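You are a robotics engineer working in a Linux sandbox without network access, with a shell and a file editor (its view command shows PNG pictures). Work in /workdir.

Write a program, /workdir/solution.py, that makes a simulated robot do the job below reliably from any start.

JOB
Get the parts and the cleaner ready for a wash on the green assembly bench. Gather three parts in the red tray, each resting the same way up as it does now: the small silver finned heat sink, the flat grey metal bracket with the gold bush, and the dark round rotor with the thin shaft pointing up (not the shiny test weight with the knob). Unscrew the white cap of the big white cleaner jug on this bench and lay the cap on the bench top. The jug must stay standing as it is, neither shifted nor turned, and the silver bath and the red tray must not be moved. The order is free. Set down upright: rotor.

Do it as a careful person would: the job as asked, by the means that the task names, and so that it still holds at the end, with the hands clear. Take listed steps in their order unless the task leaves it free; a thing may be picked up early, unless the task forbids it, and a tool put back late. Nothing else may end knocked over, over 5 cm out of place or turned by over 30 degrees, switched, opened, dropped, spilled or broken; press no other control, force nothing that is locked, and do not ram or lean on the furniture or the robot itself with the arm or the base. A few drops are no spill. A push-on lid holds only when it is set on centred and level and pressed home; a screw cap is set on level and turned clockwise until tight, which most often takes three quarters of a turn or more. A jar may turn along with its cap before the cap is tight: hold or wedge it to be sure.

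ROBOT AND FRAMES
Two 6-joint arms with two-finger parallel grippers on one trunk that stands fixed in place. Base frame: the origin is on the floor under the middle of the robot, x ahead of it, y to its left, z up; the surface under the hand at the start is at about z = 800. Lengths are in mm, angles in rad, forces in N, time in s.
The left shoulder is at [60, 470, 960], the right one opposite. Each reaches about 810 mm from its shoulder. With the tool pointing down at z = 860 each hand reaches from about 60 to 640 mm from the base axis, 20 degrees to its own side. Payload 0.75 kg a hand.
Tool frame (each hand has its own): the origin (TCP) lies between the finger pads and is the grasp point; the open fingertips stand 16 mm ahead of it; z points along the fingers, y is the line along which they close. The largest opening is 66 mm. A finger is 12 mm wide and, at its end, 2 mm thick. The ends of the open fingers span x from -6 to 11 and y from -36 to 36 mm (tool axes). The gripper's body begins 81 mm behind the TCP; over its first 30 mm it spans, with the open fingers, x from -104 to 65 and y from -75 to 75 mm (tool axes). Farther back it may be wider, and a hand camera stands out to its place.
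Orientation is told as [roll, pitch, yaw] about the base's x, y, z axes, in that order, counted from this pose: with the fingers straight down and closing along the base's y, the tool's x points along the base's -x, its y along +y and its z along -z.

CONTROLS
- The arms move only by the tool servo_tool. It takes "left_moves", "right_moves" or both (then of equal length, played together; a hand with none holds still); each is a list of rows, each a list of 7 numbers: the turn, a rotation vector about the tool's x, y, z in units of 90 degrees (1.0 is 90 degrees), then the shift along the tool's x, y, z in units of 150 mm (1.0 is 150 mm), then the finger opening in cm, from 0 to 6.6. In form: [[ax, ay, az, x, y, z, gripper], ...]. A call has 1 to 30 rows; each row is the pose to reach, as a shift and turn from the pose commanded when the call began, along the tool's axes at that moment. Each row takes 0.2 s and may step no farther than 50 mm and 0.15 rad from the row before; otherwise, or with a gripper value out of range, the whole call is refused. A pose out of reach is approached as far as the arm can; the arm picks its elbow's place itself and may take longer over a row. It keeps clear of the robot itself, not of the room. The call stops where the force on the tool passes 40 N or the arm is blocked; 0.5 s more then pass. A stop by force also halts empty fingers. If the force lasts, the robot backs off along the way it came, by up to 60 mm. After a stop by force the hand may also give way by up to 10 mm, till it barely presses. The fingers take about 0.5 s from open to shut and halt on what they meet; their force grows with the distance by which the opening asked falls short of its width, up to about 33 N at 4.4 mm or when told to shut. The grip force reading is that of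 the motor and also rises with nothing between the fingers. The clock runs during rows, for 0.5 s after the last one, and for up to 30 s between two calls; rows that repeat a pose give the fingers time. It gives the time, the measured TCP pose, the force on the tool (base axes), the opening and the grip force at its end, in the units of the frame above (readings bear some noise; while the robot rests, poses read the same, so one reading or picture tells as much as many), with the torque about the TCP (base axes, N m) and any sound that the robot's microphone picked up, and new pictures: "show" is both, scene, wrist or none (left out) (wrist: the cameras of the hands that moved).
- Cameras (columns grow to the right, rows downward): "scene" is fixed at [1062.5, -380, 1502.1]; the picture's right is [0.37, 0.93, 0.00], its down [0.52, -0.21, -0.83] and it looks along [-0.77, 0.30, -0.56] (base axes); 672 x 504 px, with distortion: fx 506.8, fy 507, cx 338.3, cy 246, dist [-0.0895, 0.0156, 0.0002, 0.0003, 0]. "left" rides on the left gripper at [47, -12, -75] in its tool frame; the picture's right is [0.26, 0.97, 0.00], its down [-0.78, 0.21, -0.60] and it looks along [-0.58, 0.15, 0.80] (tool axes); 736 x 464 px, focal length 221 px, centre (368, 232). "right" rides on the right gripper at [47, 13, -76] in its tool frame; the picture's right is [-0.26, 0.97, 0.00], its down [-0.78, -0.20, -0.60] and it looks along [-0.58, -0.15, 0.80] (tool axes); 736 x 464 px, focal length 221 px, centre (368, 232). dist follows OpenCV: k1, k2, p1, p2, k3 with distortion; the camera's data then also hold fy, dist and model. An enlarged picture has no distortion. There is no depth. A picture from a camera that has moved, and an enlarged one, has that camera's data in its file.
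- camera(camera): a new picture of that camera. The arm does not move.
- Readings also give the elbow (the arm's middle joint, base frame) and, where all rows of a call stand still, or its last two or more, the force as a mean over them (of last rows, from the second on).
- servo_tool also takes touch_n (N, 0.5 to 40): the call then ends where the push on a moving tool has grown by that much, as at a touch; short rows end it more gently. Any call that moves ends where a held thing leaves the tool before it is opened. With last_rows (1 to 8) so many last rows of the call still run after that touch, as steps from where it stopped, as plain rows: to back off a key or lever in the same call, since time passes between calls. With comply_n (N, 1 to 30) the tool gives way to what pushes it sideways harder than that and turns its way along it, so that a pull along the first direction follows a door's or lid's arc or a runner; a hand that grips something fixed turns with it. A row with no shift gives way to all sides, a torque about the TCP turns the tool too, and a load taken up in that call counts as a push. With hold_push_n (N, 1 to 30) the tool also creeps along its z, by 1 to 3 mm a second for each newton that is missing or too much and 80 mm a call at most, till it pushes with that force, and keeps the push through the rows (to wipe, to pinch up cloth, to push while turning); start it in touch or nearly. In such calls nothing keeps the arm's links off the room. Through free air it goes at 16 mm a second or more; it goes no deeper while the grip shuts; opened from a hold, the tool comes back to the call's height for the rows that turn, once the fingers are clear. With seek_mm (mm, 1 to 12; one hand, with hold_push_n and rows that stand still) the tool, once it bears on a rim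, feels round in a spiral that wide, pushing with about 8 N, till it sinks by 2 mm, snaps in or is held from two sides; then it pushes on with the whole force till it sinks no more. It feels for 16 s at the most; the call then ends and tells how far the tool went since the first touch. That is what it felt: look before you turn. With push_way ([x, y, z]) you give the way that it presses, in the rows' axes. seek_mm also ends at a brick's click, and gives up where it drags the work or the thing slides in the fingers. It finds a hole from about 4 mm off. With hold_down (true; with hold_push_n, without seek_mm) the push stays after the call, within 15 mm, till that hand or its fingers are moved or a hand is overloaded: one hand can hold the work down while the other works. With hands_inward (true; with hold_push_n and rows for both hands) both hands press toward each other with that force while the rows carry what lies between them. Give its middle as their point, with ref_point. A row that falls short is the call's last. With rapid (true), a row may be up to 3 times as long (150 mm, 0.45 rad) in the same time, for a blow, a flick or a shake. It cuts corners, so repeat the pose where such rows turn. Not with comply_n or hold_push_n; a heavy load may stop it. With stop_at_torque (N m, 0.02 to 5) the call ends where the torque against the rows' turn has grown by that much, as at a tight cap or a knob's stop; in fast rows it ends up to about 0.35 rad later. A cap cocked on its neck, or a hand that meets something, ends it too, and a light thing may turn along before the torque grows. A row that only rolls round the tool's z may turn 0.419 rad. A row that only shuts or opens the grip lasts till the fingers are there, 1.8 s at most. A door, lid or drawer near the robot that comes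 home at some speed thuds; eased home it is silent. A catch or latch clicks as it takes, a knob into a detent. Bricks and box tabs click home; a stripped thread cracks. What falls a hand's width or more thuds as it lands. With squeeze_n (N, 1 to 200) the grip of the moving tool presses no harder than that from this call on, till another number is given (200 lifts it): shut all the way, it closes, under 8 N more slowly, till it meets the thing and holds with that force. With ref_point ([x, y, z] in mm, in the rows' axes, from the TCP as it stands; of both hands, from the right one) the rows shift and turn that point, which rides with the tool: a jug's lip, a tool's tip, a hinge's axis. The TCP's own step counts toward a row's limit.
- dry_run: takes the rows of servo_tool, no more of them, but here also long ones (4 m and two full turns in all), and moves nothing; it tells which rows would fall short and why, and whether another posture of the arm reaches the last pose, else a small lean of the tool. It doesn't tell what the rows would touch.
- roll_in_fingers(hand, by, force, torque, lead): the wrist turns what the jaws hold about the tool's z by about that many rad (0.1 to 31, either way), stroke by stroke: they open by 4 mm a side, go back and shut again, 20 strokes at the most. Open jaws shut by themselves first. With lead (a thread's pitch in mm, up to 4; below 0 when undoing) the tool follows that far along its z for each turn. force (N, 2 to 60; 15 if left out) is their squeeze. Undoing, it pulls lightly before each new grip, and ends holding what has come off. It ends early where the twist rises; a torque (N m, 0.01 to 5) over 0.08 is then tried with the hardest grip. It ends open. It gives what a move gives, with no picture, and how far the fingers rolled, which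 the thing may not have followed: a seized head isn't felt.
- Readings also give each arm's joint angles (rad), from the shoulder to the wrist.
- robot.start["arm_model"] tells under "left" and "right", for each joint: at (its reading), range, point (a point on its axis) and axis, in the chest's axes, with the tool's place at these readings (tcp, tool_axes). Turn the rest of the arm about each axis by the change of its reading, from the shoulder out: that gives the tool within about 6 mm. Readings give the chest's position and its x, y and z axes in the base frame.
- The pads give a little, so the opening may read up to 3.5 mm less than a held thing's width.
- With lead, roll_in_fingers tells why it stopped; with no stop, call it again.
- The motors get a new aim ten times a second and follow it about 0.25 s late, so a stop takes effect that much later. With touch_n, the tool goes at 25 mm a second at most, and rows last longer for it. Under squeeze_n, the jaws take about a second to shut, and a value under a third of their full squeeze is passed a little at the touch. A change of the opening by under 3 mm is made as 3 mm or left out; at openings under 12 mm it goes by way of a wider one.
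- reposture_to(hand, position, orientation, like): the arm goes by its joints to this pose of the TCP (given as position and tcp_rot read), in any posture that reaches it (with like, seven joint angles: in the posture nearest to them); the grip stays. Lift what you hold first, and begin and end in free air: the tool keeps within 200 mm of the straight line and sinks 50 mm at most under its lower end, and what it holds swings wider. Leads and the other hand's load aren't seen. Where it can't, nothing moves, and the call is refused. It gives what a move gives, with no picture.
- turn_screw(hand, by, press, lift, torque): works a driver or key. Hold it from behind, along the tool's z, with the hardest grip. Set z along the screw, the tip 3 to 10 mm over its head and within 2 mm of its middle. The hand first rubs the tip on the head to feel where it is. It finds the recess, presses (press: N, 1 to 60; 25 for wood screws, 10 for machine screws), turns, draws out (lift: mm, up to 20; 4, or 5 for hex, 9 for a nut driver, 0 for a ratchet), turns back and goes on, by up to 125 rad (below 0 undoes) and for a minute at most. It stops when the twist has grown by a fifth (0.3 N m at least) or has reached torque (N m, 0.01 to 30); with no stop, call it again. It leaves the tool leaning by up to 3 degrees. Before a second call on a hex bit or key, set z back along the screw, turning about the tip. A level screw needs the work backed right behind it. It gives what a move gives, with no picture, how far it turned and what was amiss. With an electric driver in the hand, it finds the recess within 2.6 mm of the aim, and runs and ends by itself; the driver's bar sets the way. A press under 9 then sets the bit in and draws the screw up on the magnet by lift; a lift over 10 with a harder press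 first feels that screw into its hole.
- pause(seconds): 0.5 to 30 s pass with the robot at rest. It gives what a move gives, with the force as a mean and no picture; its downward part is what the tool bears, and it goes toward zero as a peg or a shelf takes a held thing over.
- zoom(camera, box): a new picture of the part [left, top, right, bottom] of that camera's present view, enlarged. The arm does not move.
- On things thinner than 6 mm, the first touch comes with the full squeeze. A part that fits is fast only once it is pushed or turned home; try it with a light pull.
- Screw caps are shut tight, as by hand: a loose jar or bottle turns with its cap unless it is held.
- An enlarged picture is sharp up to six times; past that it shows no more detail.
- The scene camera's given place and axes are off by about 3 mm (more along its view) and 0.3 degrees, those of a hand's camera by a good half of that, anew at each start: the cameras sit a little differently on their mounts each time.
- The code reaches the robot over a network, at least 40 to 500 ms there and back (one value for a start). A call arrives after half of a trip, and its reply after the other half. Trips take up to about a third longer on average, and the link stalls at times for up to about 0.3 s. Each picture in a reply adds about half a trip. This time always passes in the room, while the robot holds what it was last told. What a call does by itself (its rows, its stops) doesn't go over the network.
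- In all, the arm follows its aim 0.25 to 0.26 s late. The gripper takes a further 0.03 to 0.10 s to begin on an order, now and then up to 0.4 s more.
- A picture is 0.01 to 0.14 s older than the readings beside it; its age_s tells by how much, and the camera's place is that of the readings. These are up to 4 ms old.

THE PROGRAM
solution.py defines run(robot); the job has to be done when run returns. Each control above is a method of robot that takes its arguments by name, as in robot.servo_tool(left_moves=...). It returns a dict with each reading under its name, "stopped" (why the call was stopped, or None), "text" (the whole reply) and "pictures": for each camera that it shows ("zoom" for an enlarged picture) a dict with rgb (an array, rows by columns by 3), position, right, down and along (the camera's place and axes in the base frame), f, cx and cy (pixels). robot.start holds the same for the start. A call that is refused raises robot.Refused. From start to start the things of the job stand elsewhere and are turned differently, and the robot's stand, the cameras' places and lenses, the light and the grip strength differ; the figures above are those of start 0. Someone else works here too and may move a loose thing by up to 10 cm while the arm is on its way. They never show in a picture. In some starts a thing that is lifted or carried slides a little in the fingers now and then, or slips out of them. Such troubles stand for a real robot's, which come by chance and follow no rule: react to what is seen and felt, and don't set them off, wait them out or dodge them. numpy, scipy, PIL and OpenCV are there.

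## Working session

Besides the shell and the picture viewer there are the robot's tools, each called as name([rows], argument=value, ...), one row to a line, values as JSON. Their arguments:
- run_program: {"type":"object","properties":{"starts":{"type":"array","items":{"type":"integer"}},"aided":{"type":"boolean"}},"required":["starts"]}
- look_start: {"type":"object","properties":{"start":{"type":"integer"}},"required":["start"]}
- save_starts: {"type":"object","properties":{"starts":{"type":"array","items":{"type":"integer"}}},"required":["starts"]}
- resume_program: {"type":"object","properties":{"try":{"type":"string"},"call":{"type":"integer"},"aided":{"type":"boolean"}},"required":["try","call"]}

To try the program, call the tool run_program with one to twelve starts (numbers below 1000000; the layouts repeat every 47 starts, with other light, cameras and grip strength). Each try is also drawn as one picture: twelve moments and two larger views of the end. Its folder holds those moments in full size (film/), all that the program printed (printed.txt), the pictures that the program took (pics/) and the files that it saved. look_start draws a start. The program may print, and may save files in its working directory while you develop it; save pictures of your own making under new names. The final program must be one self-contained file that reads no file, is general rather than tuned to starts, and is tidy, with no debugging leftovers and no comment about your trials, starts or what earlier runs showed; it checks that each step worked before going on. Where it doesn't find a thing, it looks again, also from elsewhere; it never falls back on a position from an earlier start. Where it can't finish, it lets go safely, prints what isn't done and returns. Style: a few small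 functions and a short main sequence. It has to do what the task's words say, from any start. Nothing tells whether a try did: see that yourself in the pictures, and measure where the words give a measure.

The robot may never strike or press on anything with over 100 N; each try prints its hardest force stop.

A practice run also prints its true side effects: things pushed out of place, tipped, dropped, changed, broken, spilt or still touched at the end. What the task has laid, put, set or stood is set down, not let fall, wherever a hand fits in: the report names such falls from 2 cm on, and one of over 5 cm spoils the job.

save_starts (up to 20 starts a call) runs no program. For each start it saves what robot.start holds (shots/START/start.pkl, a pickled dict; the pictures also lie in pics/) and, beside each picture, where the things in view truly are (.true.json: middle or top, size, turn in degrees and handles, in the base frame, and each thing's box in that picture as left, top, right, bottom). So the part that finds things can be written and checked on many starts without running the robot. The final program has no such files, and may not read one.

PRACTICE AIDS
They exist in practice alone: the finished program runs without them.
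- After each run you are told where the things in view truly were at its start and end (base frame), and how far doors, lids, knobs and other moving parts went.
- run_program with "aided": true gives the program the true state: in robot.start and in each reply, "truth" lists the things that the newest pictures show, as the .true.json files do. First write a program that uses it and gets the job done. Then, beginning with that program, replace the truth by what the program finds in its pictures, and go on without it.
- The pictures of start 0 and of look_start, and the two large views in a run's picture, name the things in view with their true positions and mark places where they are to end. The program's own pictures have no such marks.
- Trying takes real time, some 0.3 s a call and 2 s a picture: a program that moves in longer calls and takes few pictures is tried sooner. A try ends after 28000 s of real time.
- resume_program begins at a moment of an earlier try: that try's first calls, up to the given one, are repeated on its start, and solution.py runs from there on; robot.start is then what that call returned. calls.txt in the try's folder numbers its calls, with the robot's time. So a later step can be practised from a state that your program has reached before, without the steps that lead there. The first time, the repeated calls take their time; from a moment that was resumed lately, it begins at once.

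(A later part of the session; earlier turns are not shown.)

```bash
cd /workdir; ls; wc -l core.py dbg.py; cat core.py
```

```text
act.py
cal.py
const.py
core.py
core_v1.py
crops.py
dbg.py
dev.py
exp1.py
exp2.py
exp3.py
exp4.py
kin.py
lg.sh
lib0.py
lst.py
mk.sh
mont.py
ov.py
pics
runs
see.py
shots
sm.sh
solution.py
start0
t1.py
t10.py
t11.py
t1b.py
t2.py
t3.py
t4.py
t5.py
t6.py
t7.py
t8.py
t9.py
v
vis0.py
  816 core.py
   60 dbg.py
  876 total
"""Gather the heat sink, the bracket and the rotor in the red tray, and take the cap off the cleaner jug.

Things are found by matching their outlines in the scene camera's pictures, and are then
measured from close by with the hand's own camera. Lengths are in mm, angles in rad.
"""
from collections import namedtuple
from contextlib import suppress
from itertools import product

import cv2
import numpy as np
from scipy.optimize import least_squares
from scipy.spatial.transform import Rotation

BENCH = 800.0       # height of the bench top
FLOOR = 4.0         # thickness of the tray's floor and walls
OPEN = 66.0         # widest finger opening
CARRY = 70.0        # how high things are lifted to be carried
CLEAR = 940.0       # height at which the empty hand crosses the bench
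STROKES = 7         # strokes after which the cap is tried with a pull
STROKE = 1.5        # turn of the cap in one stroke; the jug's handle leaves no room for more
LINK, HAND = 303.0, 200.0   # length of upper arm and forearm, and from the wrist to the grasp point
LEADS = np.array([[-4, -30, -12, 0, -6, -4], [3, 5, 9, 5, 2, 4]]) / 1000   # how far joints trail, going down and up
TOOL_ALONG_X = np.array([[0, 0, 1], [0, 1, 0], [-1, 0, 0]])
UP = np.array([0.0, 0.0, 1.0])
PARTS = ('bracket', 'heat sink', 'rotor')


class Trouble(Exception):
    """A step did not work out."""


# ---------------------------------------------------------------- geometry

def turn(vector):
    return Rotation.from_rotvec(vector).as_matrix()


def spin_between(start, end):
    return Rotation.from_matrix(end @ start.T).as_rotvec()


class Pose(namedtuple('Pose', 'place axes')):
    def of(self, points):
        return np.asarray(points) @ self.axes.T + self.place

    def then(self, other):
        return Pose(self.of(other.place), self.axes @ other.axes)

    def raised(self, height):
        return Pose(self.place + UP * height, self.axes)

    def backed(self, length, ahead=0):
        return Pose(self.of([-ahead, 0, -length]), self.axes)

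    @property
    def inverse(self):
        return Pose(-self.place @ self.axes, self.axes.T)

    def distance(self, other):
        return np.linalg.norm((self.place - other.place)[:2])

    @property
    def yaw(self):
        return np.arctan2(-self.axes[0, 1], self.axes[1, 1])


def standing(place, yaw=0.0):
    return Pose(np.array(place, float), turn(UP * yaw))


def tool_axes(heading, lean):
    """Fingers down, leaning out towards `heading` and closing across it."""
    return turn(UP * heading) @ turn([0, -lean, 0]) * [-1, 1, -1]


def disc(radius, *heights, at=(0, 0)):
    angles = np.linspace(0, 2 * np.pi, 36, endpoint=False)
    return np.array([[at[0] + radius * np.cos(a), at[1] + radius * np.sin(a), z]
                     for z in heights for a in angles])


def slab(length, width, *heights, at=(0, 0), bevel=0):
    corners = [(length / 2 - bevel, width / 2), (length / 2, width / 2 - bevel)]
    return np.array([[at[0] + i * x, at[1] + j * y, z] for z in heights
                     for x, y in corners for i in (-1, 1) for j in (-1, 1)])


# ---------------------------------------------------------------- what the things look like

# A piece is a convex body whose outline shows in one colour channel: it is higher (+1)
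# or lower (-1) there than what lies round it, or either (0).
Piece = namedtuple('Piece', 'corners channel sign weight')


class Shape(namedtuple('Shape', 'pieces grain period sure')):
    """Pieces, finest detail, the turn after which it looks the same, and the score of a sure match."""

    @property
    def box(self):
        corners = np.vstack([piece.corners for piece in self.pieces])
        return corners.min(0), corners.max(0)

    @property
    def radius(self):
        return max(np.hypot(*piece.corners[:, :2].T).max() for piece in self.pieces)


JUG_SHOULDER = slab(170, 110, 259, at=(45, 0), bevel=19)
CAP_BASE = 297      # height of the cap's lower edge on the jug; bath and jug are placed by the cap's axis
SHAPES = {
    'bracket': Shape([Piece(slab(90, 50, 8), 'pale', 1, 4),
                      Piece(disc(3.8, 8, at=(37, 15)), 'light', -1, 1),
                      Piece(disc(3.8, 8, at=(-37, -15)), 'light', -1, 1),
                      Piece(disc(11, 22, 31.5), 'gold', 1, 2)], 2, np.pi, .7),
    'heat sink': Shape([Piece(slab(1.8, 40, 22, at=(6.9 * (k - 3.5), 0)), 'pale', 1, 1) for k in range(8)]
                       + [Piece(slab(50, 40, 0, 22), 'colour', -1, 3)], 1.3, np.pi, .6),
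    'rotor': Shape([Piece(disc(18.5, .5, 23), 'light', -1, 2), Piece(disc(18.4, 23), 'light', 0, 3),
                    Piece(disc(3.7, 26, 49.6), 'light', 0, .7), Piece(disc(3.5, 50), 'pale', 1, 1.3)], 1.5, 0, .8),
    'tray': Shape([Piece(slab(240, 160, 0, 22), 'red', 1, 1)], 4, np.pi, .68),
    'bath': Shape([Piece(slab(270, 176, 180, at=(42, 3)), 'pale', 1, 2),
                   Piece(slab(215, 122, 180, at=(42, 3)), 'pale', -1, 2),
                   Piece(JUG_SHOULDER, 'pale', 1, 2),
                   Piece(disc(22.5, CAP_BASE, CAP_BASE + 22), 'pale', 1, 3)], 3.5, 2 * np.pi, .5),
    'jug': Shape([Piece(JUG_SHOULDER, 'pale', 0, 1),
                  Piece(disc(22, CAP_BASE + 22), 'pale', 0, 1),
                  Piece(disc(22.5, CAP_BASE, CAP_BASE + 21), 'pale', 0, .5)], 2, 2 * np.pi, .6),
    'cap': Shape([Piece(disc(22, 22), 'pale', 0, 2), Piece(disc(22.5, 0, 21), 'pale', 0, 1)], 1.5, 0, .7),
}

# Width between the pads, opening before they shut, height of the fingertips, and the hand's headings with their costs.
Grip = namedtuple('Grip', 'width ready tips angles')
ANY_WAY = [(angle, 0) for angle in np.arange(24) * np.pi / 12]
GRIPS = {
    'bracket': Grip(36, 44, 7, [(a + b, abs(a)) for a in np.linspace(-.75, .75, 7) for b in (0, np.pi)]),
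    'heat sink': Grip(40, 60, 3, [(0, 0), (np.pi, 0), (np.pi / 2, 2), (-np.pi / 2, 2)]),
    'rotor': Grip(37, 56, 3, ANY_WAY),
    'cap': Grip(45, 58, 3, ANY_WAY),
}

# One finger, from the face of its pad outwards, and the front of the gripper's body (tool frame).
FINGER = np.array([(x, y, z) for xs, ys, z in [((-6, 11), (0, 3), 16), ((-9, 12), (0, 18), 0),
                                               ((-12, 14), (0, 42), -20), ((-22, 17), (0, 45), -50)]
                   for x in xs for y in ys], float)
BODY = np.array([(x, y, -81) for x, y in [(65, 0), (65, 30), (25, 75), (-40, 75), (-104, 45), (-104, 0)]])


# ---------------------------------------------------------------- pictures

def project(pic, points):
    """Pixel places of base-frame points."""
    rays = np.asarray(points, float) - pic['position']
    depth = np.maximum(rays @ pic['along'], 1)
    flat = np.stack([rays @ pic['right'] / depth, rays @ pic['down'] / depth], -1)
    if pic.get('dist') is not None:
        r2 = np.minimum((flat ** 2).sum(-1, keepdims=True), 2)
        flat = flat * (1 + pic['dist'][0] * r2 + pic['dist'][1] * r2 ** 2)
    return flat * [pic['f'], pic.get('fy', pic['f'])] + [pic['cx'], pic['cy']]


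def pixels_per_mm(pic, point):
    return pic['f'] / max((point - pic['position']) @ pic['along'], 30)


def carried(pic, start, end):
    """The picture as if its camera had gone along from one pose to another."""
    spin = end.axes @ start.axes.T
    return {**pic, 'position': end.place + spin @ (pic['position'] - start.place),
            **{key: spin @ pic[key] for key in ('right', 'down', 'along')}}


def enlarge(robot, name, camera, centre, reach, height):
    """An enlarged picture of the space within `reach` of `centre`."""
    pixels = project(camera, disc(reach, 0, height) + centre)
    size = np.array(camera['rgb'].shape[1::-1])
    corner = np.clip(pixels.min(0), 0, size - 40)
    box = np.append(corner, np.clip(pixels.max(0), corner + 40, size))
    return robot.zoom(camera=name, box=box.astype(int).tolist())['pictures']['zoom']


def channels(pic, blur):
    """Colour channels on a log scale, unknown (NaN) where the fingers hide the view."""
    r, g, b = cv2.split(np.log(cv2.GaussianBlur(pic['rgb'].astype(np.float32), (0, 0), max(blur, .3)) + 12))
    pale, light = np.minimum(np.minimum(r, g), b), np.maximum(np.maximum(r, g), b)
    planes = {'pale': pale, 'light': light, 'colour': light - pale, 'gold': r - b, 'red': r - g}
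    for plane in planes.values():
        plane[pic.get('hidden', [])] = np.nan
    return planes


def sample(plane, pixels):
    return cv2.remap(plane, (pixels - .5).astype(np.float32), None, cv2.INTER_LINEAR,
                     borderMode=cv2.BORDER_CONSTANT, borderValue=np.nan)


def outline(corners, flat, step):
    """Points along the outline of a convex body that is seen as `flat`, with inward normals."""
    ring = cv2.convexHull(flat.astype(np.float32), returnPoints=False)[:, 0]
    ring = np.append(ring, ring[0])
    sides = np.diff(flat[ring], axis=0)
    lengths = np.linalg.norm(sides, axis=1) + 1e-9
    count = int(np.clip(lengths.sum() / step, 10, 120))
    along = np.interp((np.arange(count) + .5) / count * lengths.sum(),
                      np.append(0, lengths.cumsum()), np.arange(len(ring)))
    k, part = along.astype(int), along[:, None] % 1
    points = corners[ring[k]] * (1 - part) + corners[ring[k + 1]] * part
    return points, sides[k, ::-1] * [-1, 1] / lengths[k, None]


def signed(response, sign):
    return response * sign if sign else np.abs(response)


def search(pic, shape, centre, reach, keep):
    """The upright poses round `centre` at which the shape's outlines best match the picture's edges."""
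    grain, eye = shape.grain, pic['position']
    inner, rim = int(reach / grain), int(shape.radius / grain) + 12
    span, ticks = 2 * inner + 1, np.arange(-inner - rim, inner + rim + 1) * grain
    xs, ys = np.meshgrid(centre[0] + ticks, centre[1] + ticks)
    planes = channels(pic, .4 * grain * pixels_per_mm(pic, centre + UP * shape.box[1]))
    layers = {}

    def slopes(channel, z):
        if (channel, z) not in layers:
            level = sample(planes[channel], project(pic, np.dstack([xs, ys, np.full_like(xs, z)])))
            slope = np.dstack([cv2.Sobel(level, -1, 1, 0), cv2.Sobel(level, -1, 0, 1)]) / 8
            layers[channel, z] = cv2.split(np.nan_to_num(slope / (np.linalg.norm(slope, axis=2, keepdims=True) + .02)))
        return layers[channel, z]

    def onto(points, z):
        return (eye + (points - eye) * ((z - eye[2]) / (points[:, 2] - eye[2]))[:, None])[:, :2]

    best, best_yaw = np.full((span, span), -np.inf), np.zeros((span, span))
    for yaw in np.linspace(0, shape.period, int(shape.period * shape.radius / grain / 2.4) + 1, endpoint=False):
        total = np.zeros((span, span), np.float32)
        for piece in shape.pieces:
            corners = standing(centre, yaw).of(piece.corners)
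            points, normals = outline(corners, onto(corners, corners[:, 2].mean()), 5 * grain)
            heights = centre[2] + np.round((points[:, 2] - centre[2]) / 7.5) * 7.5
            cells = np.round((onto(points, heights) - centre[:2]) / grain).astype(int).clip(-rim, rim) + rim
            for (i, j), z, normal in zip(cells, heights, normals * piece.weight / len(points)):
                gx, gy = (slope[j:j + span, i:i + span] for slope in slopes(piece.channel, z))
                total += signed(cv2.addWeighted(gx, normal[0], gy, normal[1], 0), piece.sign)
        best_yaw[total > best] = yaw
        best = np.maximum(best, total)
    peaks = np.argwhere(best == cv2.dilate(best, np.ones((9, 9))))
    return [standing([xs[0, i + rim], ys[j + rim, 0], centre[2]], best_yaw[j, i])
            for j, i in peaks[np.argsort(-best[tuple(peaks.T)])[:keep]]]


def edges(pic, planes, shape, pose, offsets, half):
    """For points along the shape's outlines: how well an edge fits at each offset (pixels) across them."""
    found = []
    for piece in shape.pieces:
        points, normals = outline(piece.corners, project(pic, pose.of(piece.corners)), 4 * half)
        spots = project(pic, pose.of(points))[:, None] + normals[:, None] * offsets[:, None]
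        across, along = (sample(planes[piece.channel], spots + way[:, None] * half)
                         - sample(planes[piece.channel], spots - way[:, None] * half)
                         for way in (normals, normals[:, ::-1] * [-1, 1]))
        fit = signed(across, piece.sign) / (np.hypot(across, along) + .04)
        found.append((points, normals, spots, fit, np.full(len(points), piece.weight / len(points))))
    return map(np.concatenate, zip(*found))


def refine(pic, shape, start, slack):
    """Pull the outlines onto the picture's edges; `slack` is how far height and tilt may give.

    Returns a score from 0 to 1 for how well they then fit, and the pose."""
    scale = pixels_per_mm(pic, start.place + UP * shape.box[1])
    planes, half = channels(pic, .3 * scale), max(.8, .3 * scale)
    give = np.array([50, 50, 100 * slack, slack, slack, 1 if shape.period else .001])
    middle = start.of(np.mean(shape.box, 0))

    def changed(x):
        return Pose(middle + x[:3] + turn(x[3:]) @ (start.place - middle), turn(x[3:]) @ start.axes)

    change = np.zeros(6)
    for reach in np.array([2.5, 2, 1.5, 1, .7, .5]) * shape.grain * scale + .7:
        offsets = np.linspace(-reach, reach, 41)
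        points, normals, spots, fit, weights = edges(pic, planes, shape, changed(change), offsets, half)
        fit = np.nan_to_num(fit) * np.exp(-.3 * (offsets / reach) ** 2)
        targets = spots[np.arange(len(fit)), fit.argmax(1)]
        trust = np.sqrt(40 * weights / weights.sum()) * (fit.max(1) > .2)

        def errors(x):
            miss = ((project(pic, changed(x).of(points)) - targets) * normals).sum(1)
            return np.append(np.arctan(miss / (reach / 3)) * trust, x / give)
        change = least_squares(errors, change, method='lm', x_scale=[1, 1, 1, .02, .02, .02], max_nfev=40).x
    *_, fit, weights = edges(pic, planes, shape, changed(change), np.array([-1, 0, 1]) * max(.5, .4 * scale), half)
    fit = fit.max(1)
    return np.nansum(fit * weights) / max(weights[~np.isnan(fit)].sum(), .6 * weights.sum()), changed(change)


def matches(pic, shape, centre, reach, slack=.005, keep=4):
    """Scores and poses of the best matches within `reach` of `centre`."""
    return [refine(pic, shape, start, slack) for start in search(pic, shape, centre, reach, keep)]


def best_of(scored):
    return max(scored, key=lambda entry: entry[0])


# ---------------------------------------------------------------- arms

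def joints_for(shoulder, pose):
    """The angles of an arm's six joints for one or many poses of its tool."""
    wrist = pose.place - HAND * pose.axes[..., 2] - shoulder
    length = np.linalg.norm(wrist, axis=-1)
< truncated lines 353-551 >
...in boxes:
        local = (points - pose.place) @ pose.axes
        distance = np.linalg.norm(np.maximum(low - local, local - high).clip(0), axis=-1)
        total = total + np.exp((12 - distance.min(-1)) / 4)
    return total


def strain(arm, places, axes):
    """A cost for tool poses that leave the arm stretched, twisted or near its wrist's dead point."""
    total = 0
    for lift in (0, CARRY):
        wrist = places + UP * lift - 200 * axes[..., 2]
        bearing, length = arm.bearing(wrist), np.linalg.norm(wrist - arm.shoulder, axis=-1)
        pitch = np.arcsin((wrist - arm.shoulder)[..., 2] / length) - np.arccos(np.minimum(length / 606, 1))
        forearm = np.stack([np.cos(pitch) * np.cos(bearing), np.cos(pitch) * np.sin(bearing), np.sin(pitch)], -1)
        across = np.stack([-np.sin(bearing), np.cos(bearing), 0 * bearing], -1)
        bend = (np.cross(forearm, axes[..., 2]) * across).sum(-1)
        twist = 1 - (axes[..., 1] * across).sum(-1)
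        total = (total + ((length - 575).clip(0) / 12) ** 2 + ((.4 - bend).clip(0) / .15) ** 2
                 + .5 * twist + 10 * (twist - .8).clip(0))
    return total


def effort(arm, name, spots, grip, boxes, placing):
    """The cost of taking or setting down a thing at each of these poses with this grip."""
    half = np.vstack([FINGER + [0, GRIPS[name].width / 2 + (6 if placing else 12), 0], BODY])
    points = grip.of(np.vstack([half, half * [1, -1, 1]]))
    if placing:
        low, high = SHAPES[name].box
        points = np.vstack([points, list(product(*np.linspace(low, high, 4).T[:2], [10]))])
    points = points @ spots.axes.swapaxes(-1, -2) + spots.place[..., None, :]
    return strain(arm, spots.place + spots.axes @ grip.place, spots.axes @ grip.axes) + crowding(points, boxes)


def best_spot(arm, name, grip, places, boxes):
    """The cost and pose of the easiest way to stand the thing at one of these places."""
    axes = turn(np.outer(np.arange(24) * np.pi / 12, UP))
    spots = Pose(np.repeat(places, len(axes), 0), np.tile(axes, (len(places), 1, 1)))
    costs = effort(arm, name, spots, grip, boxes, True) + .002 * np.linalg.norm(spots.place - arm.pose.place, axis=1)
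    k = costs.argmin()
    return costs[k], Pose(spots.place[k], spots.axes[k])


def clutter(planes, pic, part, angle):
    """A cost for what lies, other than bare bench, where the fingers would come down."""
    lane = [[x, side * y, 12] for x in (-14, 0, 14) for y in range(36, 70, 4) for side in (1, -1)]
    pixels = project(pic, standing(part.place, part.yaw + angle).of(lane))[None]
    pale, red = sample(planes['pale'], pixels), sample(planes['red'], pixels)
    return np.mean((red > -.15) * (1.5 + 6 * (pale > np.nanmedian(planes['pale']) + .5)))


def best_grip(arm, name, part, pic, places, boxes):
    """The grip that suits both where the thing is and where it is to go, leaning no more than needed."""
    planes, choices = channels(pic, 1), []
    extra = {angle: cost + clutter(planes, pic, part, angle) for angle, cost in GRIPS[name].angles}
    for lean in np.arange(0, .8, .11):
        cost, angle = min((effort(arm, name, part, grip_pose(name, angle, lean), boxes, False) + extra[angle], angle)
                          for angle in extra)
        grip = grip_pose(name, angle, lean)
        choices.append((-cost - 3 * lean - best_spot(arm, name, grip, places, boxes)[0], grip))
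    return best_of(choices)[1]


def carry_height(name, start, end, things):
    """How high a thing has to be lifted to pass over those near its way."""
    way = np.linspace(start.place, end.place, 40)
    tops = [pose.place[2] + SHAPES[other].box[1][2] for other, pose in things.items() if other in PARTS and other != name
            and np.linalg.norm((way - pose.place)[:, :2], axis=1).min() < SHAPES[name].radius + SHAPES[other].radius + 25]
    return max(tops + [BENCH + 24]) + 18 - BENCH


# ---------------------------------------------------------------- the job

class Job:
    def __init__(self, robot):
        self.robot = robot
        self.left, self.right = Arm(robot, 'left'), Arm(robot, 'right')
        self.things = {}                # where each thing was last seen
        self.pictures = {}              # the picture that it was found in
        self.doubts = []                # places where a closer look did not show the thing
        self.done = set()
        self.strokes = 0                # how many the cap has had
        self.cap_off = False
        self.scene_shift = np.zeros(3)  # from the scene camera's figures to the right hand's

    # ------------------------------------------------------------ looking

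    def scene(self, centre, reach, height):
        pic = enlarge(self.robot, 'scene', self.robot.start['pictures']['scene'], centre, reach, height)
        return {**pic, 'position': pic['position'] + self.scene_shift}

    def scene_views(self, arm, shape):
        """Pictures of the bench within the arm's reach: whole, then piece by piece."""
        middle = arm.cells.mean(0)
        yield self.scene(middle, 400, shape.box[1][2]), middle, 390
        for cell in arm.cells:
            yield self.scene(cell, 220 + shape.radius, shape.box[1][2]), cell, 220

    def hand_views(self, arm, shape):
        """The same from the hand, and then from the scene camera with the arm standing elsewhere."""
        for cell in arm.cells:
            arm.travel(arm.lookout(cell, 1190))
            yield arm.look(cell, 220 + shape.radius, shape.box[1][2]), cell, 220
        yield from self.scene_views(arm, shape)

    def find(self, arm, name):
        shape, found = SHAPES[name], []
        for views in (self.scene_views, self.hand_views):
            for pic, centre, reach in views(arm, shape):
                for score, pose in matches(pic, shape, centre, reach):
                    score -= .15 * sum(other == name and pose.distance(place) < 25 for other, place in self.doubts)
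                    found.append((score, pose, pic))
                if best_of(found)[0] > shape.sure:
                    break
            score, pose, pic = best_of(found)
            if score > shape.sure - .17:
                self.things[name], self.pictures[name] = standing([*pose.place[:2], BENCH], pose.yaw), pic
                return self.things[name]
        raise Trouble(f'the {name} was not found')

    def measure(self, arm, name, guess):
        try:
            self.things[name] = arm.inspect(name, guess)
        except Trouble:
            self.doubts.append((name, guess))
            raise
        return self.things[name]

    def survey(self):
        """Measure the tray from the hand, and see which parts stand in it."""
        arm, guess = self.right, self.find(self.right, 'tray')
        arm.travel(arm.lookout(guess.place, 1060))
        self.scene_shift = self.scene_shift + (self.measure(arm, 'tray', guess).place - guess.place) * [1, 1, 0]
        self.done.add('survey')
        for name in self.done.intersection(PARTS):
            self.done.remove(name)
            with suppress(Trouble):
                self.confirm(name, arm.inspect(name, self.things[name]))

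    def confirm(self, name, pose):
        """Count the part as done if it stands on the tray's floor."""
        tray = self.things['tray']
        corners = (pose.of(np.vstack([piece.corners for piece in SHAPES[name].pieces])) - tray.place) @ tray.axes
        if (np.abs(corners[:, :2]) < SHAPES['tray'].box[1][:2] + 5).all() and pose.place[2] < tray.place[2] + 18:
            self.done.add(name)
        return name in self.done

    def tray_has_moved(self):
        """See if someone has moved the tray; what stands in it goes along."""
        old, shape = self.things['tray'], SHAPES['tray']
        score, new = best_of(matches(self.scene(old.place, 280, 22), shape, old.place, 130))
        twist = wrapped(new.yaw - old.yaw, np.pi)
        if score < shape.sure or (new.distance(old) < 12 and abs(twist) < .1):
            return False
        new = standing([*new.place[:2], old.place[2]], old.yaw + twist)
        for name in self.done.intersection(PARTS) | {'tray'}:
            self.things[name] = new.then(old.inverse).then(self.things[name])
        return True

    def tray_places(self):
        return self.things['tray'].of(list(product(range(-80, 81, 10), range(-40, 41, 10), [FLOOR])))

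    def bare_places(self, arm, jug):
        """Places on the arm's side of the bath with nothing but green bench round them."""
        centre = np.array([jug.place[0] + 50, jug.place[1] + 280, BENCH])
        pic = arm.look(centre, 200, 0)
        grid = np.dstack(np.meshgrid(np.arange(-180, 181, 10), np.arange(-180, 181, 10), 0)) + centre
        green = sample(channels(pic, 1)['red'], project(pic, grid)) < -.15
        room = 10 * cv2.distanceTransform(np.pad(green, 1).astype(np.uint8), cv2.DIST_L2, 5)[1:-1, 1:-1]
        if room.max() < 45:
            raise Trouble('there is no free place for the cap')
        return grid[room >= min(room.max() - 10, 70)]

    # ------------------------------------------------------------ handling

    def hover(self, arm, name):
        """Bring the hand over a part and measure it from there; returns the grip to use."""
        for _ in range(3):
            guess = self.things[name]
            grip = best_grip(arm, name, guess, self.pictures[name], self.tray_places(), obstacles(self.things, name))
            arm.travel(guess.then(grip).backed(70, 20))
            part = self.measure(arm, name, guess)
            if part.distance(guess) < 20 and np.cos(part.yaw - guess.yaw) > .97:
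                break
        return grip

    def take(self, arm, name, grip):
        """Look once more from close by, put the fingers round the thing and shut them."""
        arm.reach(self.things[name].then(grip).backed(30), 3, 25)
        target = self.measure(arm, name, self.things[name]).then(grip)
        if arm.reach(target.raised(5), 2.5, 10) > 5:
            raise Trouble(f'the fingers do not get round the {name}')
        arm.grip(GRIPS[name].ready)
        arm.move(target)
        arm.shut_on(name)

    def set_down(self, arm, name, spot, grip):
        """Lower the thing onto the spot, let go, and see that it stands there."""
        target = spot.then(grip)
        arm.reach(target.raised(30), 3, 25)
        arm.move(target.raised(-1), 8)
        arm.grip(min(arm.gap + 14, OPEN))
        arm.move(target.raised(55), 20)
        arm.grip(OPEN)
        arm.move(target.backed(70, 20))
        return self.measure(arm, name, spot)

    def gather(self, name):
        """Bring one part into the tray."""
        arm = self.right
        arm.travel(arm.home)
        for other in set(PARTS) - self.done - {name}:
            with suppress(Trouble):
                self.find(arm, other)
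        self.find(arm, name)
        self.tray_has_moved()
        grip = self.hover(arm, name)
        if self.confirm(name, self.things[name]):
            return
        self.take(arm, name, grip)
        part = self.things[name]
        for _ in range(3):
            _, spot = best_spot(arm, name, grip, self.tray_places(), obstacles(self.things, name))
            height = carry_height(name, arm.pose, spot, self.things)
            arm.move(arm.pose.raised(part.then(grip).place[2] + height - arm.pose.place[2]), 15)
            arm.cross(spot.then(grip).raised(height - FLOOR))
            if not self.tray_has_moved():
                break
        if not self.confirm(name, self.set_down(arm, name, spot, grip)):
            raise Trouble(f'the {name} is not in the tray')

    def unscrew(self, arm):
        """Turn the gripped cap stroke by stroke, till it follows a light pull."""
        while self.strokes < 2 * STROKES:
            arm.shut_on('cap')
            arm.roll(STROKE)
            self.strokes += 1
            if self.strokes >= STROKES:
                start = arm.pose
                with suppress(Trouble):
                    arm.move(start.raised(10), 4)
                if arm.holds('cap') and arm.pose.place[2] > start.place[2] + 5:
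                    return
                arm.move(start, 5)
            arm.grip(58)
            arm.roll(-STROKE)
        raise Trouble('the cap does not come off')

    def uncap(self):
        """Take the cap off the jug and lay it on the bench."""
        arm, grip = self.left, Pose(UP * 19, tool_axes(0, 0))
        arm.travel(arm.home)
        if self.cap_off:
            guess = self.find(arm, 'cap')
            arm.travel(arm.lookout(guess.place, 1160))
            cap = self.measure(arm, 'cap', guess)
        else:
            guess = self.find(arm, 'bath')
            arm.travel(guess.raised(CAP_BASE).then(grip).backed(65))
            jug = arm.inspect('jug', guess)
            places = self.bare_places(arm, jug)
            cap = standing(jug.place + UP * CAP_BASE, jug.yaw - STROKE / 2)
            arm.reach(cap.then(grip).backed(30), 3, 25)
            arm.reach(cap.then(grip).backed(8), 2, 12)
            if arm.reach(arm.inspect('cap', cap).then(grip), 1.2, 12) > 4:
                raise Trouble('the fingers do not get round the cap')
            self.unscrew(arm)
            arm.move(arm.pose.raised(40), 15)
            self.cap_off = True
            _, spot = best_spot(arm, 'cap', grip, places, obstacles(self.things, 'cap'))
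            arm.cross(spot.then(grip).raised(arm.pose.place[2] - spot.then(grip).place[2]))
            cap = self.set_down(arm, 'cap', spot, grip)
        if abs(cap.place[2] - BENCH) > 20:
            raise Trouble('the cap does not lie on the bench')
        self.done.add('cap')
        arm.travel(arm.home)

    def attempt(self, step, *names):
        """Try a step. If it fails, put down what a hand still carries and draw the hand back."""
        try:
            step(*names)
        except (Trouble, self.robot.Refused) as trouble:
            print(f'{step.__name__}:', trouble)
            arm = self.left if step == self.uncap else self.right
            with suppress(Trouble):
                if arm.opening == 0 and arm.gap > 20 and (arm is self.right or self.cap_off):
                    arm.move(arm.pose.raised(BENCH + 19 - arm.pose.place[2]), 10)
            arm.grip(min(arm.gap + 14, OPEN))
            with suppress(Trouble):
                arm.move(arm.pose.raised(55), 20)
                arm.grip(OPEN)
                arm.travel(arm.home)


def run(robot):
    job = Job(robot)
    for _ in range(3):
        if 'cap' not in job.done:
            job.attempt(job.uncap)
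    for _ in range(6):
        job.attempt(job.survey)
        missing = [name for name in PARTS if name not in job.done]
        if not missing:
            break
        for name in missing * ('survey' in job.done):
            job.attempt(job.gather, name)
    job.attempt(job.right.travel, job.right.home)
    for name in (*PARTS, 'cap'):
        if name not in job.done:
            print(f'Not done: the {name} is not known to be in its place.')
```

```bash
cd /workdir; sed -n 348,555p core.py
```

```text
    def read(self, reply):
        axes = Rotation.from_euler('xyz', reply[self.side + '_tcp_rot']).as_matrix() * [-1, 1, -1]
        self.reading = Pose(np.array(reply[self.side + '_position'], float), axes)
        self.gap = reply[self.side + '_finger_gap']

    def bearing(self, place):
        return np.arctan2(place[..., 1] - self.shoulder[1], place[..., 0] - self.shoulder[0])

    def skew_at(self, place):
        around = turn(UP * self.bearing(place))
        return around @ self.skew @ around.T

    @property
    def pose(self):
        return Pose(self.reading.place, self.skew_at(self.reading.place) @ self.reading.axes)

    def play(self, aims):
        """Command these poses one after the other; tells why the arm stopped, if it did."""
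        for first in range(0, len(aims), 30):
            rows = [[*spin_between(self.aim.axes, aim.axes) @ self.aim.axes / (np.pi / 2),
                     *(aim.place - self.aim.place) @ self.aim.axes / 150, self.opening / 10]
                    for aim in aims[first:first + 30]]
            reply = self.robot.servo_tool(**{self.side + '_moves': np.array(rows).tolist()})
            self.read(reply)
            reset = reply['stopped'] or 'the measured one' in reply['text']
            self.aim = self.reading if reset else aims[first + len(rows) - 1]
            if reset:
                return reply['stopped']

    def move(self, target, stride=40):
        """One straight move to the target, at most `stride` mm a row."""
        path = steps(self.reading, Pose(target.place, self.skew_at(target.place).T @ target.axes), stride)
        last = joints_for(self.shoulder, self.reading)
        lead, aims, ways = wrapped(joints_for(self.shoulder, self.aim) - last), [self.aim], np.full(6, -1)
        for pose in path + path[-1:]:
            joints = joints_for(self.shoulder, pose)
            moving = np.abs(wrapped(joints - last)) > .001
            ways[moving] = wrapped(joints - last)[moving] > 0
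            lead[moving], last[moving] = self.leads[ways, range(6)][moving], joints[moving]
            aims += steps(aims[-1], pose_for(self.shoulder, joints + lead), 48, .145)
        stopped = self.play(aims[1:])
        if stopped:
            raise Trouble(stopped)
        lead = wrapped(joints_for(self.shoulder, self.aim) - joints_for(self.shoulder, self.reading))
        self.leads += .7 * (ways == [[0], [1]]) * (lead - self.leads)
        self.leads = self.leads.clip(LEADS - .03, LEADS + .03)

    def reach(self, target, within=8, stride=40):
        """Move until the tool is measured at the target; returns the distance that is left."""
        for _ in range(4):
            self.move(target, stride)
            miss = np.linalg.norm(target.place - self.pose.place)
            if miss < within:
                break
        return miss

    def cross(self, target):
        """Move to a far target, turning the hand the way that the wrist allows."""
        start, end = (self.bearing(p.place) + wrapped(p.yaw - self.bearing(p.place)) for p in (self.pose, target))
        if abs(end - start) > 2.5:
            self.move(Pose((self.pose.place + target.place) / 2, turn(UP * (end - start) / 2) @ self.pose.axes))
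        self.move(target)

    def travel(self, target):
        """Go up, across and down to the target."""
        if self.pose.distance(target) > 60:
            if self.pose.place[2] < CLEAR - 10:
                self.move(self.pose.raised(CLEAR - self.pose.place[2]))
            self.cross(target.raised(max(CLEAR - target.place[2], 0)))
        self.reach(target)

    def grip(self, opening):
        self.opening = opening
        self.play([self.aim])

    def roll(self, angle):
        """Turn about the fingers' axis, anticlockwise seen from above."""
        stopped = self.play(steps(self.aim, self.aim.then(standing([0, 0, 0], -angle)), 1, .3))
        if stopped:
            raise Trouble(stopped)

    def holds(self, name):
        return self.opening == 0 and GRIPS[name].width - 8 < self.gap < GRIPS[name].ready - 2

    def shut_on(self, name):
        self.grip(0)
        if not self.holds(name):
            raise Trouble(f'the fingers missed the {name}')

    def lookout(self, centre, height):
        """The pose from which the hand looks down on `centre` from that height."""
        bearing, far = self.bearing(centre), np.linalg.norm((centre - self.shoulder)[:2])
        radius = np.clip(far - .5 * (height - centre[2]), 300, 520)
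        place = [*self.shoulder[:2] + radius * np.array([np.cos(bearing), np.sin(bearing)]), height]
        return Pose(np.array(place), tool_axes(bearing, max(np.arctan2(far - radius, height - centre[2]), .15)))

    def look(self, centre, reach, height):
        """An enlarged picture from the hand's camera, with the fingers marked as hiding the view."""
        pic = enlarge(self.robot, self.side, carried(self.camera, self.home, self.pose), centre, reach, height)
        pic = carried(pic, self.reading, self.pose)
        hidden = np.zeros(pic['rgb'].shape[:2], np.uint8)
        finger = np.vstack([FINGER + [0, -1, 1], FINGER + [1, 4, 1], [[-70, 0, -50], [-70, 100, -50], [17, 100, -50]]])
        for side in (1, -1):
            corners = project(pic, self.pose.of((finger + [0, self.gap / 2, 0]) * [1, side, 1]))
            cv2.fillConvexPoly(hidden, cv2.convexHull(corners.astype(np.int32)), 1)
        return {**pic, 'hidden': hidden > 0}

    def inspect(self, name, guess, reach=40):
        """Where a thing near `guess` stands as seen from the hand. Its tilt tells the hand's own skew."""
        shape, hand = SHAPES[name], self.pose
        low, high = shape.box
        pic = self.look(guess.place + UP * low, shape.radius + reach / 2, high[2] - low[2])
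        found = []
        for tilt in .06 * np.array([[0, 0, 0], [1, 0, 0], [-1, 0, 0], [0, 1, 0], [0, -1, 0]]):
            view = carried(pic, hand, Pose(hand.place, turn(tilt) @ hand.axes))
            for score, pose in matches(view, shape, guess.place, reach, .07, 2):
                back = turn(-tilt)
                found.append((score, Pose(hand.place + back @ (pose.place - hand.place), back @ pose.axes)))
            if best_of(found)[0] > shape.sure + .1:
                break
        score, pose = best_of(found)
        if score < shape.sure - .17 or pose.axes[2, 2] < .98:
            raise Trouble(f'the hand does not see the {name} standing where it was expected')
        fix = turn(np.cross(pose.axes[:, 2], UP))
        twist = Pose(pose.place, fix @ pose.axes).yaw - guess.yaw
        twist = wrapped(twist, shape.period) if shape.period else 0
        if shape.radius > 100 and abs(twist) < .12:
            fix, twist = turn(-UP * twist) @ fix, 0
        around = turn(UP * self.bearing(hand.place))
        self.skew = around.T @ fix @ around @ self.skew
        return standing(hand.place + fix @ (pose.place - hand.place), guess.yaw + twist)


# ---------------------------------------------------------------- planning

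def grip_pose(name, angle, lean):
    """The tool's pose in the frame of the thing that it holds."""
    axes = tool_axes(angle, lean)
    x, y, _ = -axes @ [2.5, 0, 8]
    return Pose(np.array([x, y, GRIPS[name].tips + 16 * np.cos(lean) + 8 * np.sin(lean)]), axes)


def obstacles(things, but):
    """Boxes (pose, low corner, high corner) that the hand has to keep out of."""
    boxes = []
    for name, pose in things.items():
        low, high = SHAPES[name].box
        if name == 'tray':
            for inward in np.eye(3)[:2] * (high - low - FLOOR):
                boxes += [(pose, low + inward, high), (pose, low, high - inward)]
        elif name != but:
            margin = 30 * (name == 'bath')
            boxes.append((pose, low * [1, 1, 0] - margin, high + margin))
    return boxes


def crowding(points, boxes):
    """A cost for each set of points that rises steeply as it nears the boxes."""
    total = 0
    for pose, low, high in boxes:
        local = (points - pose.place) @ pose.axes
        distance = np.linalg.norm(np.maximum(low - local, local - high).clip(0), axis=-1)
        total = total + np.exp((12 - distance.min(-1)) / 4)
    return total


def strain(arm, places, axes):
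    """A cost for tool poses that leave the arm stretched, twisted or near its wrist's dead point."""
    total = 0
    for lift in (0, CARRY):
        wrist = places + UP * lift - 200 * axes[..., 2]
        bearing, length = arm.bearing(wrist), np.linalg.norm(wrist - arm.shoulder, axis=-1)
        pitch = np.arcsin((wrist - arm.shoulder)[..., 2] / length) - np.arccos(np.minimum(length / 606, 1))
        forearm = np.stack([np.cos(pitch) * np.cos(bearing), np.cos(pitch) * np.sin(bearing), np.sin(pitch)], -1)
        across = np.stack([-np.sin(bearing), np.cos(bearing), 0 * bearing], -1)
        bend = (np.cross(forearm, axes[..., 2]) * across).sum(-1)
        twist = 1 - (axes[..., 1] * across).sum(-1)
        total = (total + ((length - 575).clip(0) / 12) ** 2 + ((.4 - bend).clip(0) / .15) ** 2
                 + .5 * twist + 10 * (twist - .8).clip(0))
    return total


def effort(arm, name, spots, grip, boxes, placing):
    """The cost of taking or setting down a thing at each of these poses with this grip."""
    half = np.vstack([FINGER + [0, GRIPS[name].width / 2 + (6 if placing else 12), 0], BODY])
    points = grip.of(np.vstack([half, half * [1, -1, 1]]))
    if placing:
        low, high = SHAPES[name].box
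        points = np.vstack([points, list(product(*np.linspace(low, high, 4).T[:2], [10]))])
    points = points @ spots.axes.swapaxes(-1, -2) + spots.place[..., None, :]
    return strain(arm, spots.place + spots.axes @ grip.place, spots.axes @ grip.axes) + crowding(points, boxes)


def best_spot(arm, name, grip, places, boxes):
    """The cost and pose of the easiest way to stand the thing at one of these places."""
    axes = turn(np.outer(np.arange(24) * np.pi / 12, UP))
    spots = Pose(np.repeat(places, len(axes), 0), np.tile(axes, (len(places), 1, 1)))
    costs = effort(arm, name, spots, grip, boxes, True) + .002 * np.linalg.norm(spots.place - arm.pose.place, axis=1)
    k = costs.argmin()
    return costs[k], Pose(spots.place[k], spots.axes[k])


def clutter(planes, pic, part, angle):
    """A cost for what lies, other than bare bench, where the fingers would come down."""
    lane = [[x, side * y, 12] for x in (-14, 0, 14) for y in range(36, 70, 4) for side in (1, -1)]
    pixels = project(pic, standing(part.place, part.yaw + angle).of(lane))[None]
    pale, red = sample(planes['pale'], pixels), sample(planes['red'], pixels)
    return np.mean((red > -.15) * (1.5 + 6 * (pale > np.nanmedian(planes['pale']) + .5)))
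```

```bash
cd /workdir; cat dbg.py; cat exp4.py; cat mk.sh sm.sh lg.sh; cat dev.py; cat ov.py; ls runs | tail -30
```

```text
# ======== development only ========
import pickle as _pk, time as _time, traceback as _tb
np.set_printoptions(suppress=True, precision=1, linewidth=200)
_TN = {'heat sink':'heat sink','bracket':'bracket','rotor':'magnet rotor','tray':'tray','bath':'cleaner jug cap','jug':'cleaner jug cap','cap':'cleaner jug cap'}
_T, _S = {}, {'t': 0, 'n': 0, 'calls': 0}
_log = open('log.txt', 'w')
def _p(*a): print(f"[{_S['calls']} {_S['t']:.0f}s]", *a, file=_log, flush=True)
def _tr(name):
    t = _T.get(_TN[name]); return f"true {t['centre']} {t.get('yaw')} tilt {t.get('tilt')}" if t else ''
def _ps(p): return f"{p.place} {np.degrees(p.yaw):.0f}"
class _Spy:
    def __init__(s, r): s._r = r; s.start = r.start; s.Refused = r.Refused; s._t(r.start)
    def _t(s, rep):
        for t in rep.get('truth') or []: _T[t['name']] = t
        _S['t'] = rep.get('time_s', _S['t']); _S['rep'] = rep
    def __getattr__(s, k):
        def f(*a, **kw):
            rep = getattr(s._r, k)(*a, **kw); _S['calls'] += 1; s._t(rep)
            if rep.get('stopped') or 'short' in rep['text'] or 'measured one' in rep['text'] or 'sound' in rep['text'].lower():
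                _p('   TEXT', ' / '.join(l for l in rep['text'].split('\n') if not l.startswith(('left_', 'right_', 'chest', 'time_s')))[:400])
            return rep
        return f
def _wrap(owner, name, after):
    old = getattr(owner, name) if isinstance(owner, type) else globals()[name]
    def new(*a, **k):
        try: r = old(*a, **k)
        except Trouble as e: after(e, *a, **k); raise
        after(r, *a, **k); return r
    setattr(owner, name, new) if isinstance(owner, type) else globals().__setitem__(name, new)
def _mv(r, a, target, *x, **k):
    rep = _S['rep']; s = a.side
    _p('     move', s[0], target.place, 'err', a.pose.place - target.place, np.degrees(spin_between(target.axes, a.pose.axes)), 'F', np.array(rep[s+'_force']).round(), 'g', a.gap, 'q', np.array(rep[s+'_joint angles'])[[0,1,3,4,5,6]], r or '')
_wrap(Arm, 'move', _mv)
_wrap(Arm, 'grip', lambda r, a, o: _p('   grip', round(o), '->', a.gap, a.pose.place, 'F', np.array(_S['rep'][a.side+'_force']).round()))
_wrap(Arm, 'roll', lambda r, a, o: _p('   roll', o, a.gap, a.pose.place, 'F', np.array(_S['rep'][a.side+'_force']).round(), 'Tz', _S['rep'][a.side+'_wrist_torque'][2]))
def _keep(r, *a, **k): _S['pic'] = r
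_wrap(Arm, 'look', _keep)
_sc = []
_wrap(None, 'matches', lambda r, *a, **k: _sc.append(round(float(best_of(r)[0]), 2)))
def _ins(r, a, name, guess, *x, **k):
    _S['n'] += 1
    _pk.dump(dict(name=name, pic=_S['pic'], guess=tuple(guess), tcp=a.reading.place, side=a.side, truth=dict(_T), seen=None if isinstance(r, Exception) else tuple(r)), open(f"ins{_S['n']:02d}.pkl", 'wb'))
    _p(f"INSPECT {_S['n']}", name, list(_sc), r if isinstance(r, Exception) else _ps(r), 'guess', _ps(guess), _tr(name), 'skew', np.degrees(Rotation.from_matrix(a.skew).as_rotvec())); _sc.clear()
_wrap(Arm, 'inspect', _ins)
def _fd(r, j, arm, name, *x, **k): _p('FIND', name, list(_sc), r if isinstance(r, Exception) else _ps(r), _tr(name)); _sc.clear()
_wrap(Job, 'find', _fd)
_wrap(None, 'best_grip', lambda r, arm, name, *x: _p('GRIP', name, 'angle', round(np.degrees(r.yaw)), 'lean', round(float(np.arccos(-r.axes[2,2])), 2)))
_wrap(Job, 'tray_has_moved', lambda r, j: (_p('TRAY', list(_sc), r), _sc.clear()))
_wrap(None, 'carry_height', lambda r, *a: _p('CARRY', round(r)))
_print = print
def print(*a, **k):
    _print(*a, **k)
    if 'file' not in k: _p('SAYS', *a)
_run = run
def run(robot):
    try: _run(_Spy(robot))
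    except Exception: _p(_tb.format_exc()); print(_tb.format_exc()[-600:])
    _p('END')

def run(robot):
    import pickle
    job=Job(robot); out=[]; T={t['name']:t for t in robot.start['truth']}
    TN={'heat sink':'heat sink','bracket':'bracket','rotor':'magnet rotor','tray':'tray'}
    middle=job.right.cells.mean(0); wide=job.scene(middle,400,50)
    for name in TN:
        sh=SHAPES[name]; t=np.array([*T[TN[name]]['centre'][:2],800.])
        C=sorted(matches(wide,sh,middle,390,keep=6),key=lambda e:-e[0])
        good=[c for c in C if np.linalg.norm(c[1].place[:2]-t[:2])<20]
        bad=[c for c in C if np.linalg.norm(c[1].place[:2]-t[:2])>=20][:dict(rotor=3,tray=0).get(name,1)]
        for ok,(sc,q) in [(True,good[0] if good else (0,standing(t)))]+[(False,b) for b in bad]:
            place=np.array([*q.place[:2],800.])
            out.append(dict(name=name,ok=ok,coarse=sc,place=place,pic=job.scene(place,sh.radius+60,sh.box[1][2])))
    pickle.dump(dict(wide=wide,out=out),open('tight.pkl','wb'))
#!/bin/sh
cat core.py dbg.py > solution.py
#!/bin/sh
# sm.sh run from to : summary of a log
./lg.sh $1 ${2:-0} ${3:-9999} 400 | grep -v " move \| grip \| roll " | sed -e 's/ guess \[[^]]*\] -*[0-9]*//; s/ tilt 0//; s/\.0//g; s/INSPECT/I/; s/the commanded pose is now the measured one//; s/(the readings are from after the stop)//' | cut -c1-${4:-150}
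#!/bin/sh
# lg.sh run from to
f=$(ls -d runs/$1*)/log.txt
sed -e 's/right joints allow.*\]//; s/  */ /g; s/\[ /[/g; s/ \]/]/g' $f | awk -v a=$2 -v b=$3 '{split($1,x,"["); n=x[2]+0; if(n>=a&&n<=b)print}' | cut -c1-${4:-190}
import numpy as np, json, cv2, re, glob, os, pickle
from scipy.spatial.transform import Rotation as Rot
from mont import mont
def loadpic(f):
    f=f.replace('.png','').replace('.json','')
    d=json.load(open(f+'.json'))
    d={k:(np.array(v) if isinstance(v,list) else v) for k,v in d.items()}
    d['rgb']=cv2.imread(f+'.png')[:,:,::-1].copy()
    return d
def truth(s):
    t={}
    for c in ['scene','left','right']:
        t.update({x['name']:x for x in json.load(open(f'shots/{s}/pics/000_{c}.true.json'))['things']})
    return t
def proj(p,X):
    d=np.asarray(X,float)-p['position']; z=d@p['along']
    x=np.stack([d@p['right']/z,d@p['down']/z],-1)
    if 'dist' in p:
        r2=(x*x).sum(-1,keepdims=True); x=x*(1+p['dist'][0]*r2+p['dist'][1]*r2*r2)
    return x*[p['f'],p.get('fy',p['f'])]+[p['cx'],p['cy']]
def back(p,uv,z):
    x=(np.asarray(uv,float)-[p['cx'],p['cy']])/p['f']
    d=p['along']+x[...,:1]*p['right']+x[...,1:]*p['down']
    return p['position']+d*((z-p['position'][2])/d[...,2:])
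"""python ov.py out.png cols size run:N run:N ... : overlay of hand fits"""
import sys,glob,pickle,cv2,numpy as np
import core as C
def load(spec):
    r,n=spec.split(':'); return pickle.load(open(glob.glob(f'runs/{r}*/ins{int(n):02d}.pkl')[0],'rb'))
def draw(pic,shape,pose,img=None,col=(0,255,255),k=1):
    img=img if img is not None else pic['rgb'].copy()
    for p in shape.pieces:
        h=cv2.convexHull((C.project(pic,pose.of(p.corners))*16*k-8).astype(np.int32)); cv2.polylines(img,[h],True,col,1,cv2.LINE_AA,4)
    return img
def sheet(imgs,cols,size,out):
    t=[]
    for im in imgs:
        s=size/max(im.shape[:2]); im=cv2.resize(im,None,fx=s,fy=s,interpolation=cv2.INTER_AREA); t.append(im)
    H=max(i.shape[0] for i in t); t=[cv2.copyMakeBorder(i,0,H-i.shape[0]+2,0,size-i.shape[1]+2,0) for i in t]
    while len(t)%cols: t.append(np.zeros_like(t[0]))
    cv2.imwrite(out,np.vstack([np.hstack(t[i:i+cols]) for i in range(0,len(t),cols)])[:,:,::-1])
if __name__=='__main__':
    imgs=[]
    for spec in sys.argv[4:]:
        d=load(spec); pic=d['pic']; img=pic['rgb'].copy()
        cs,_=cv2.findContours(pic['hidden'].astype(np.uint8),cv2.RETR_LIST,cv2.CHAIN_APPROX_SIMPLE); cv2.drawContours(img,cs,-1,(255,0,255),1)
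        sh=C.SHAPES[d['name']]
        sc,pose=C.best_of(C.matches(pic,sh,C.Pose(*d['guess']).place,40,.07,2))
        draw(pic,sh,pose,img); cv2.putText(img,f"{spec} {sc:.2f}",(5,25),0,.8,(255,255,0),2); imgs.append(img)
    sheet(imgs,int(sys.argv[2]),int(sys.argv[3]),sys.argv[1])
007_start19
008_start19
008_start20
008_start6
009_start3
010_start3
011_start3
012_start3
013_start3
014_start3
014_start6
015_start0
015_start3
015_start7
016_start0
017_start0
018_start16
018_start3
018_start7
018_start9
019_start3
020_start1
020_start14
020_start15
020_start16
020_start22
020_start27
020_start32
020_start8
020_start9
```

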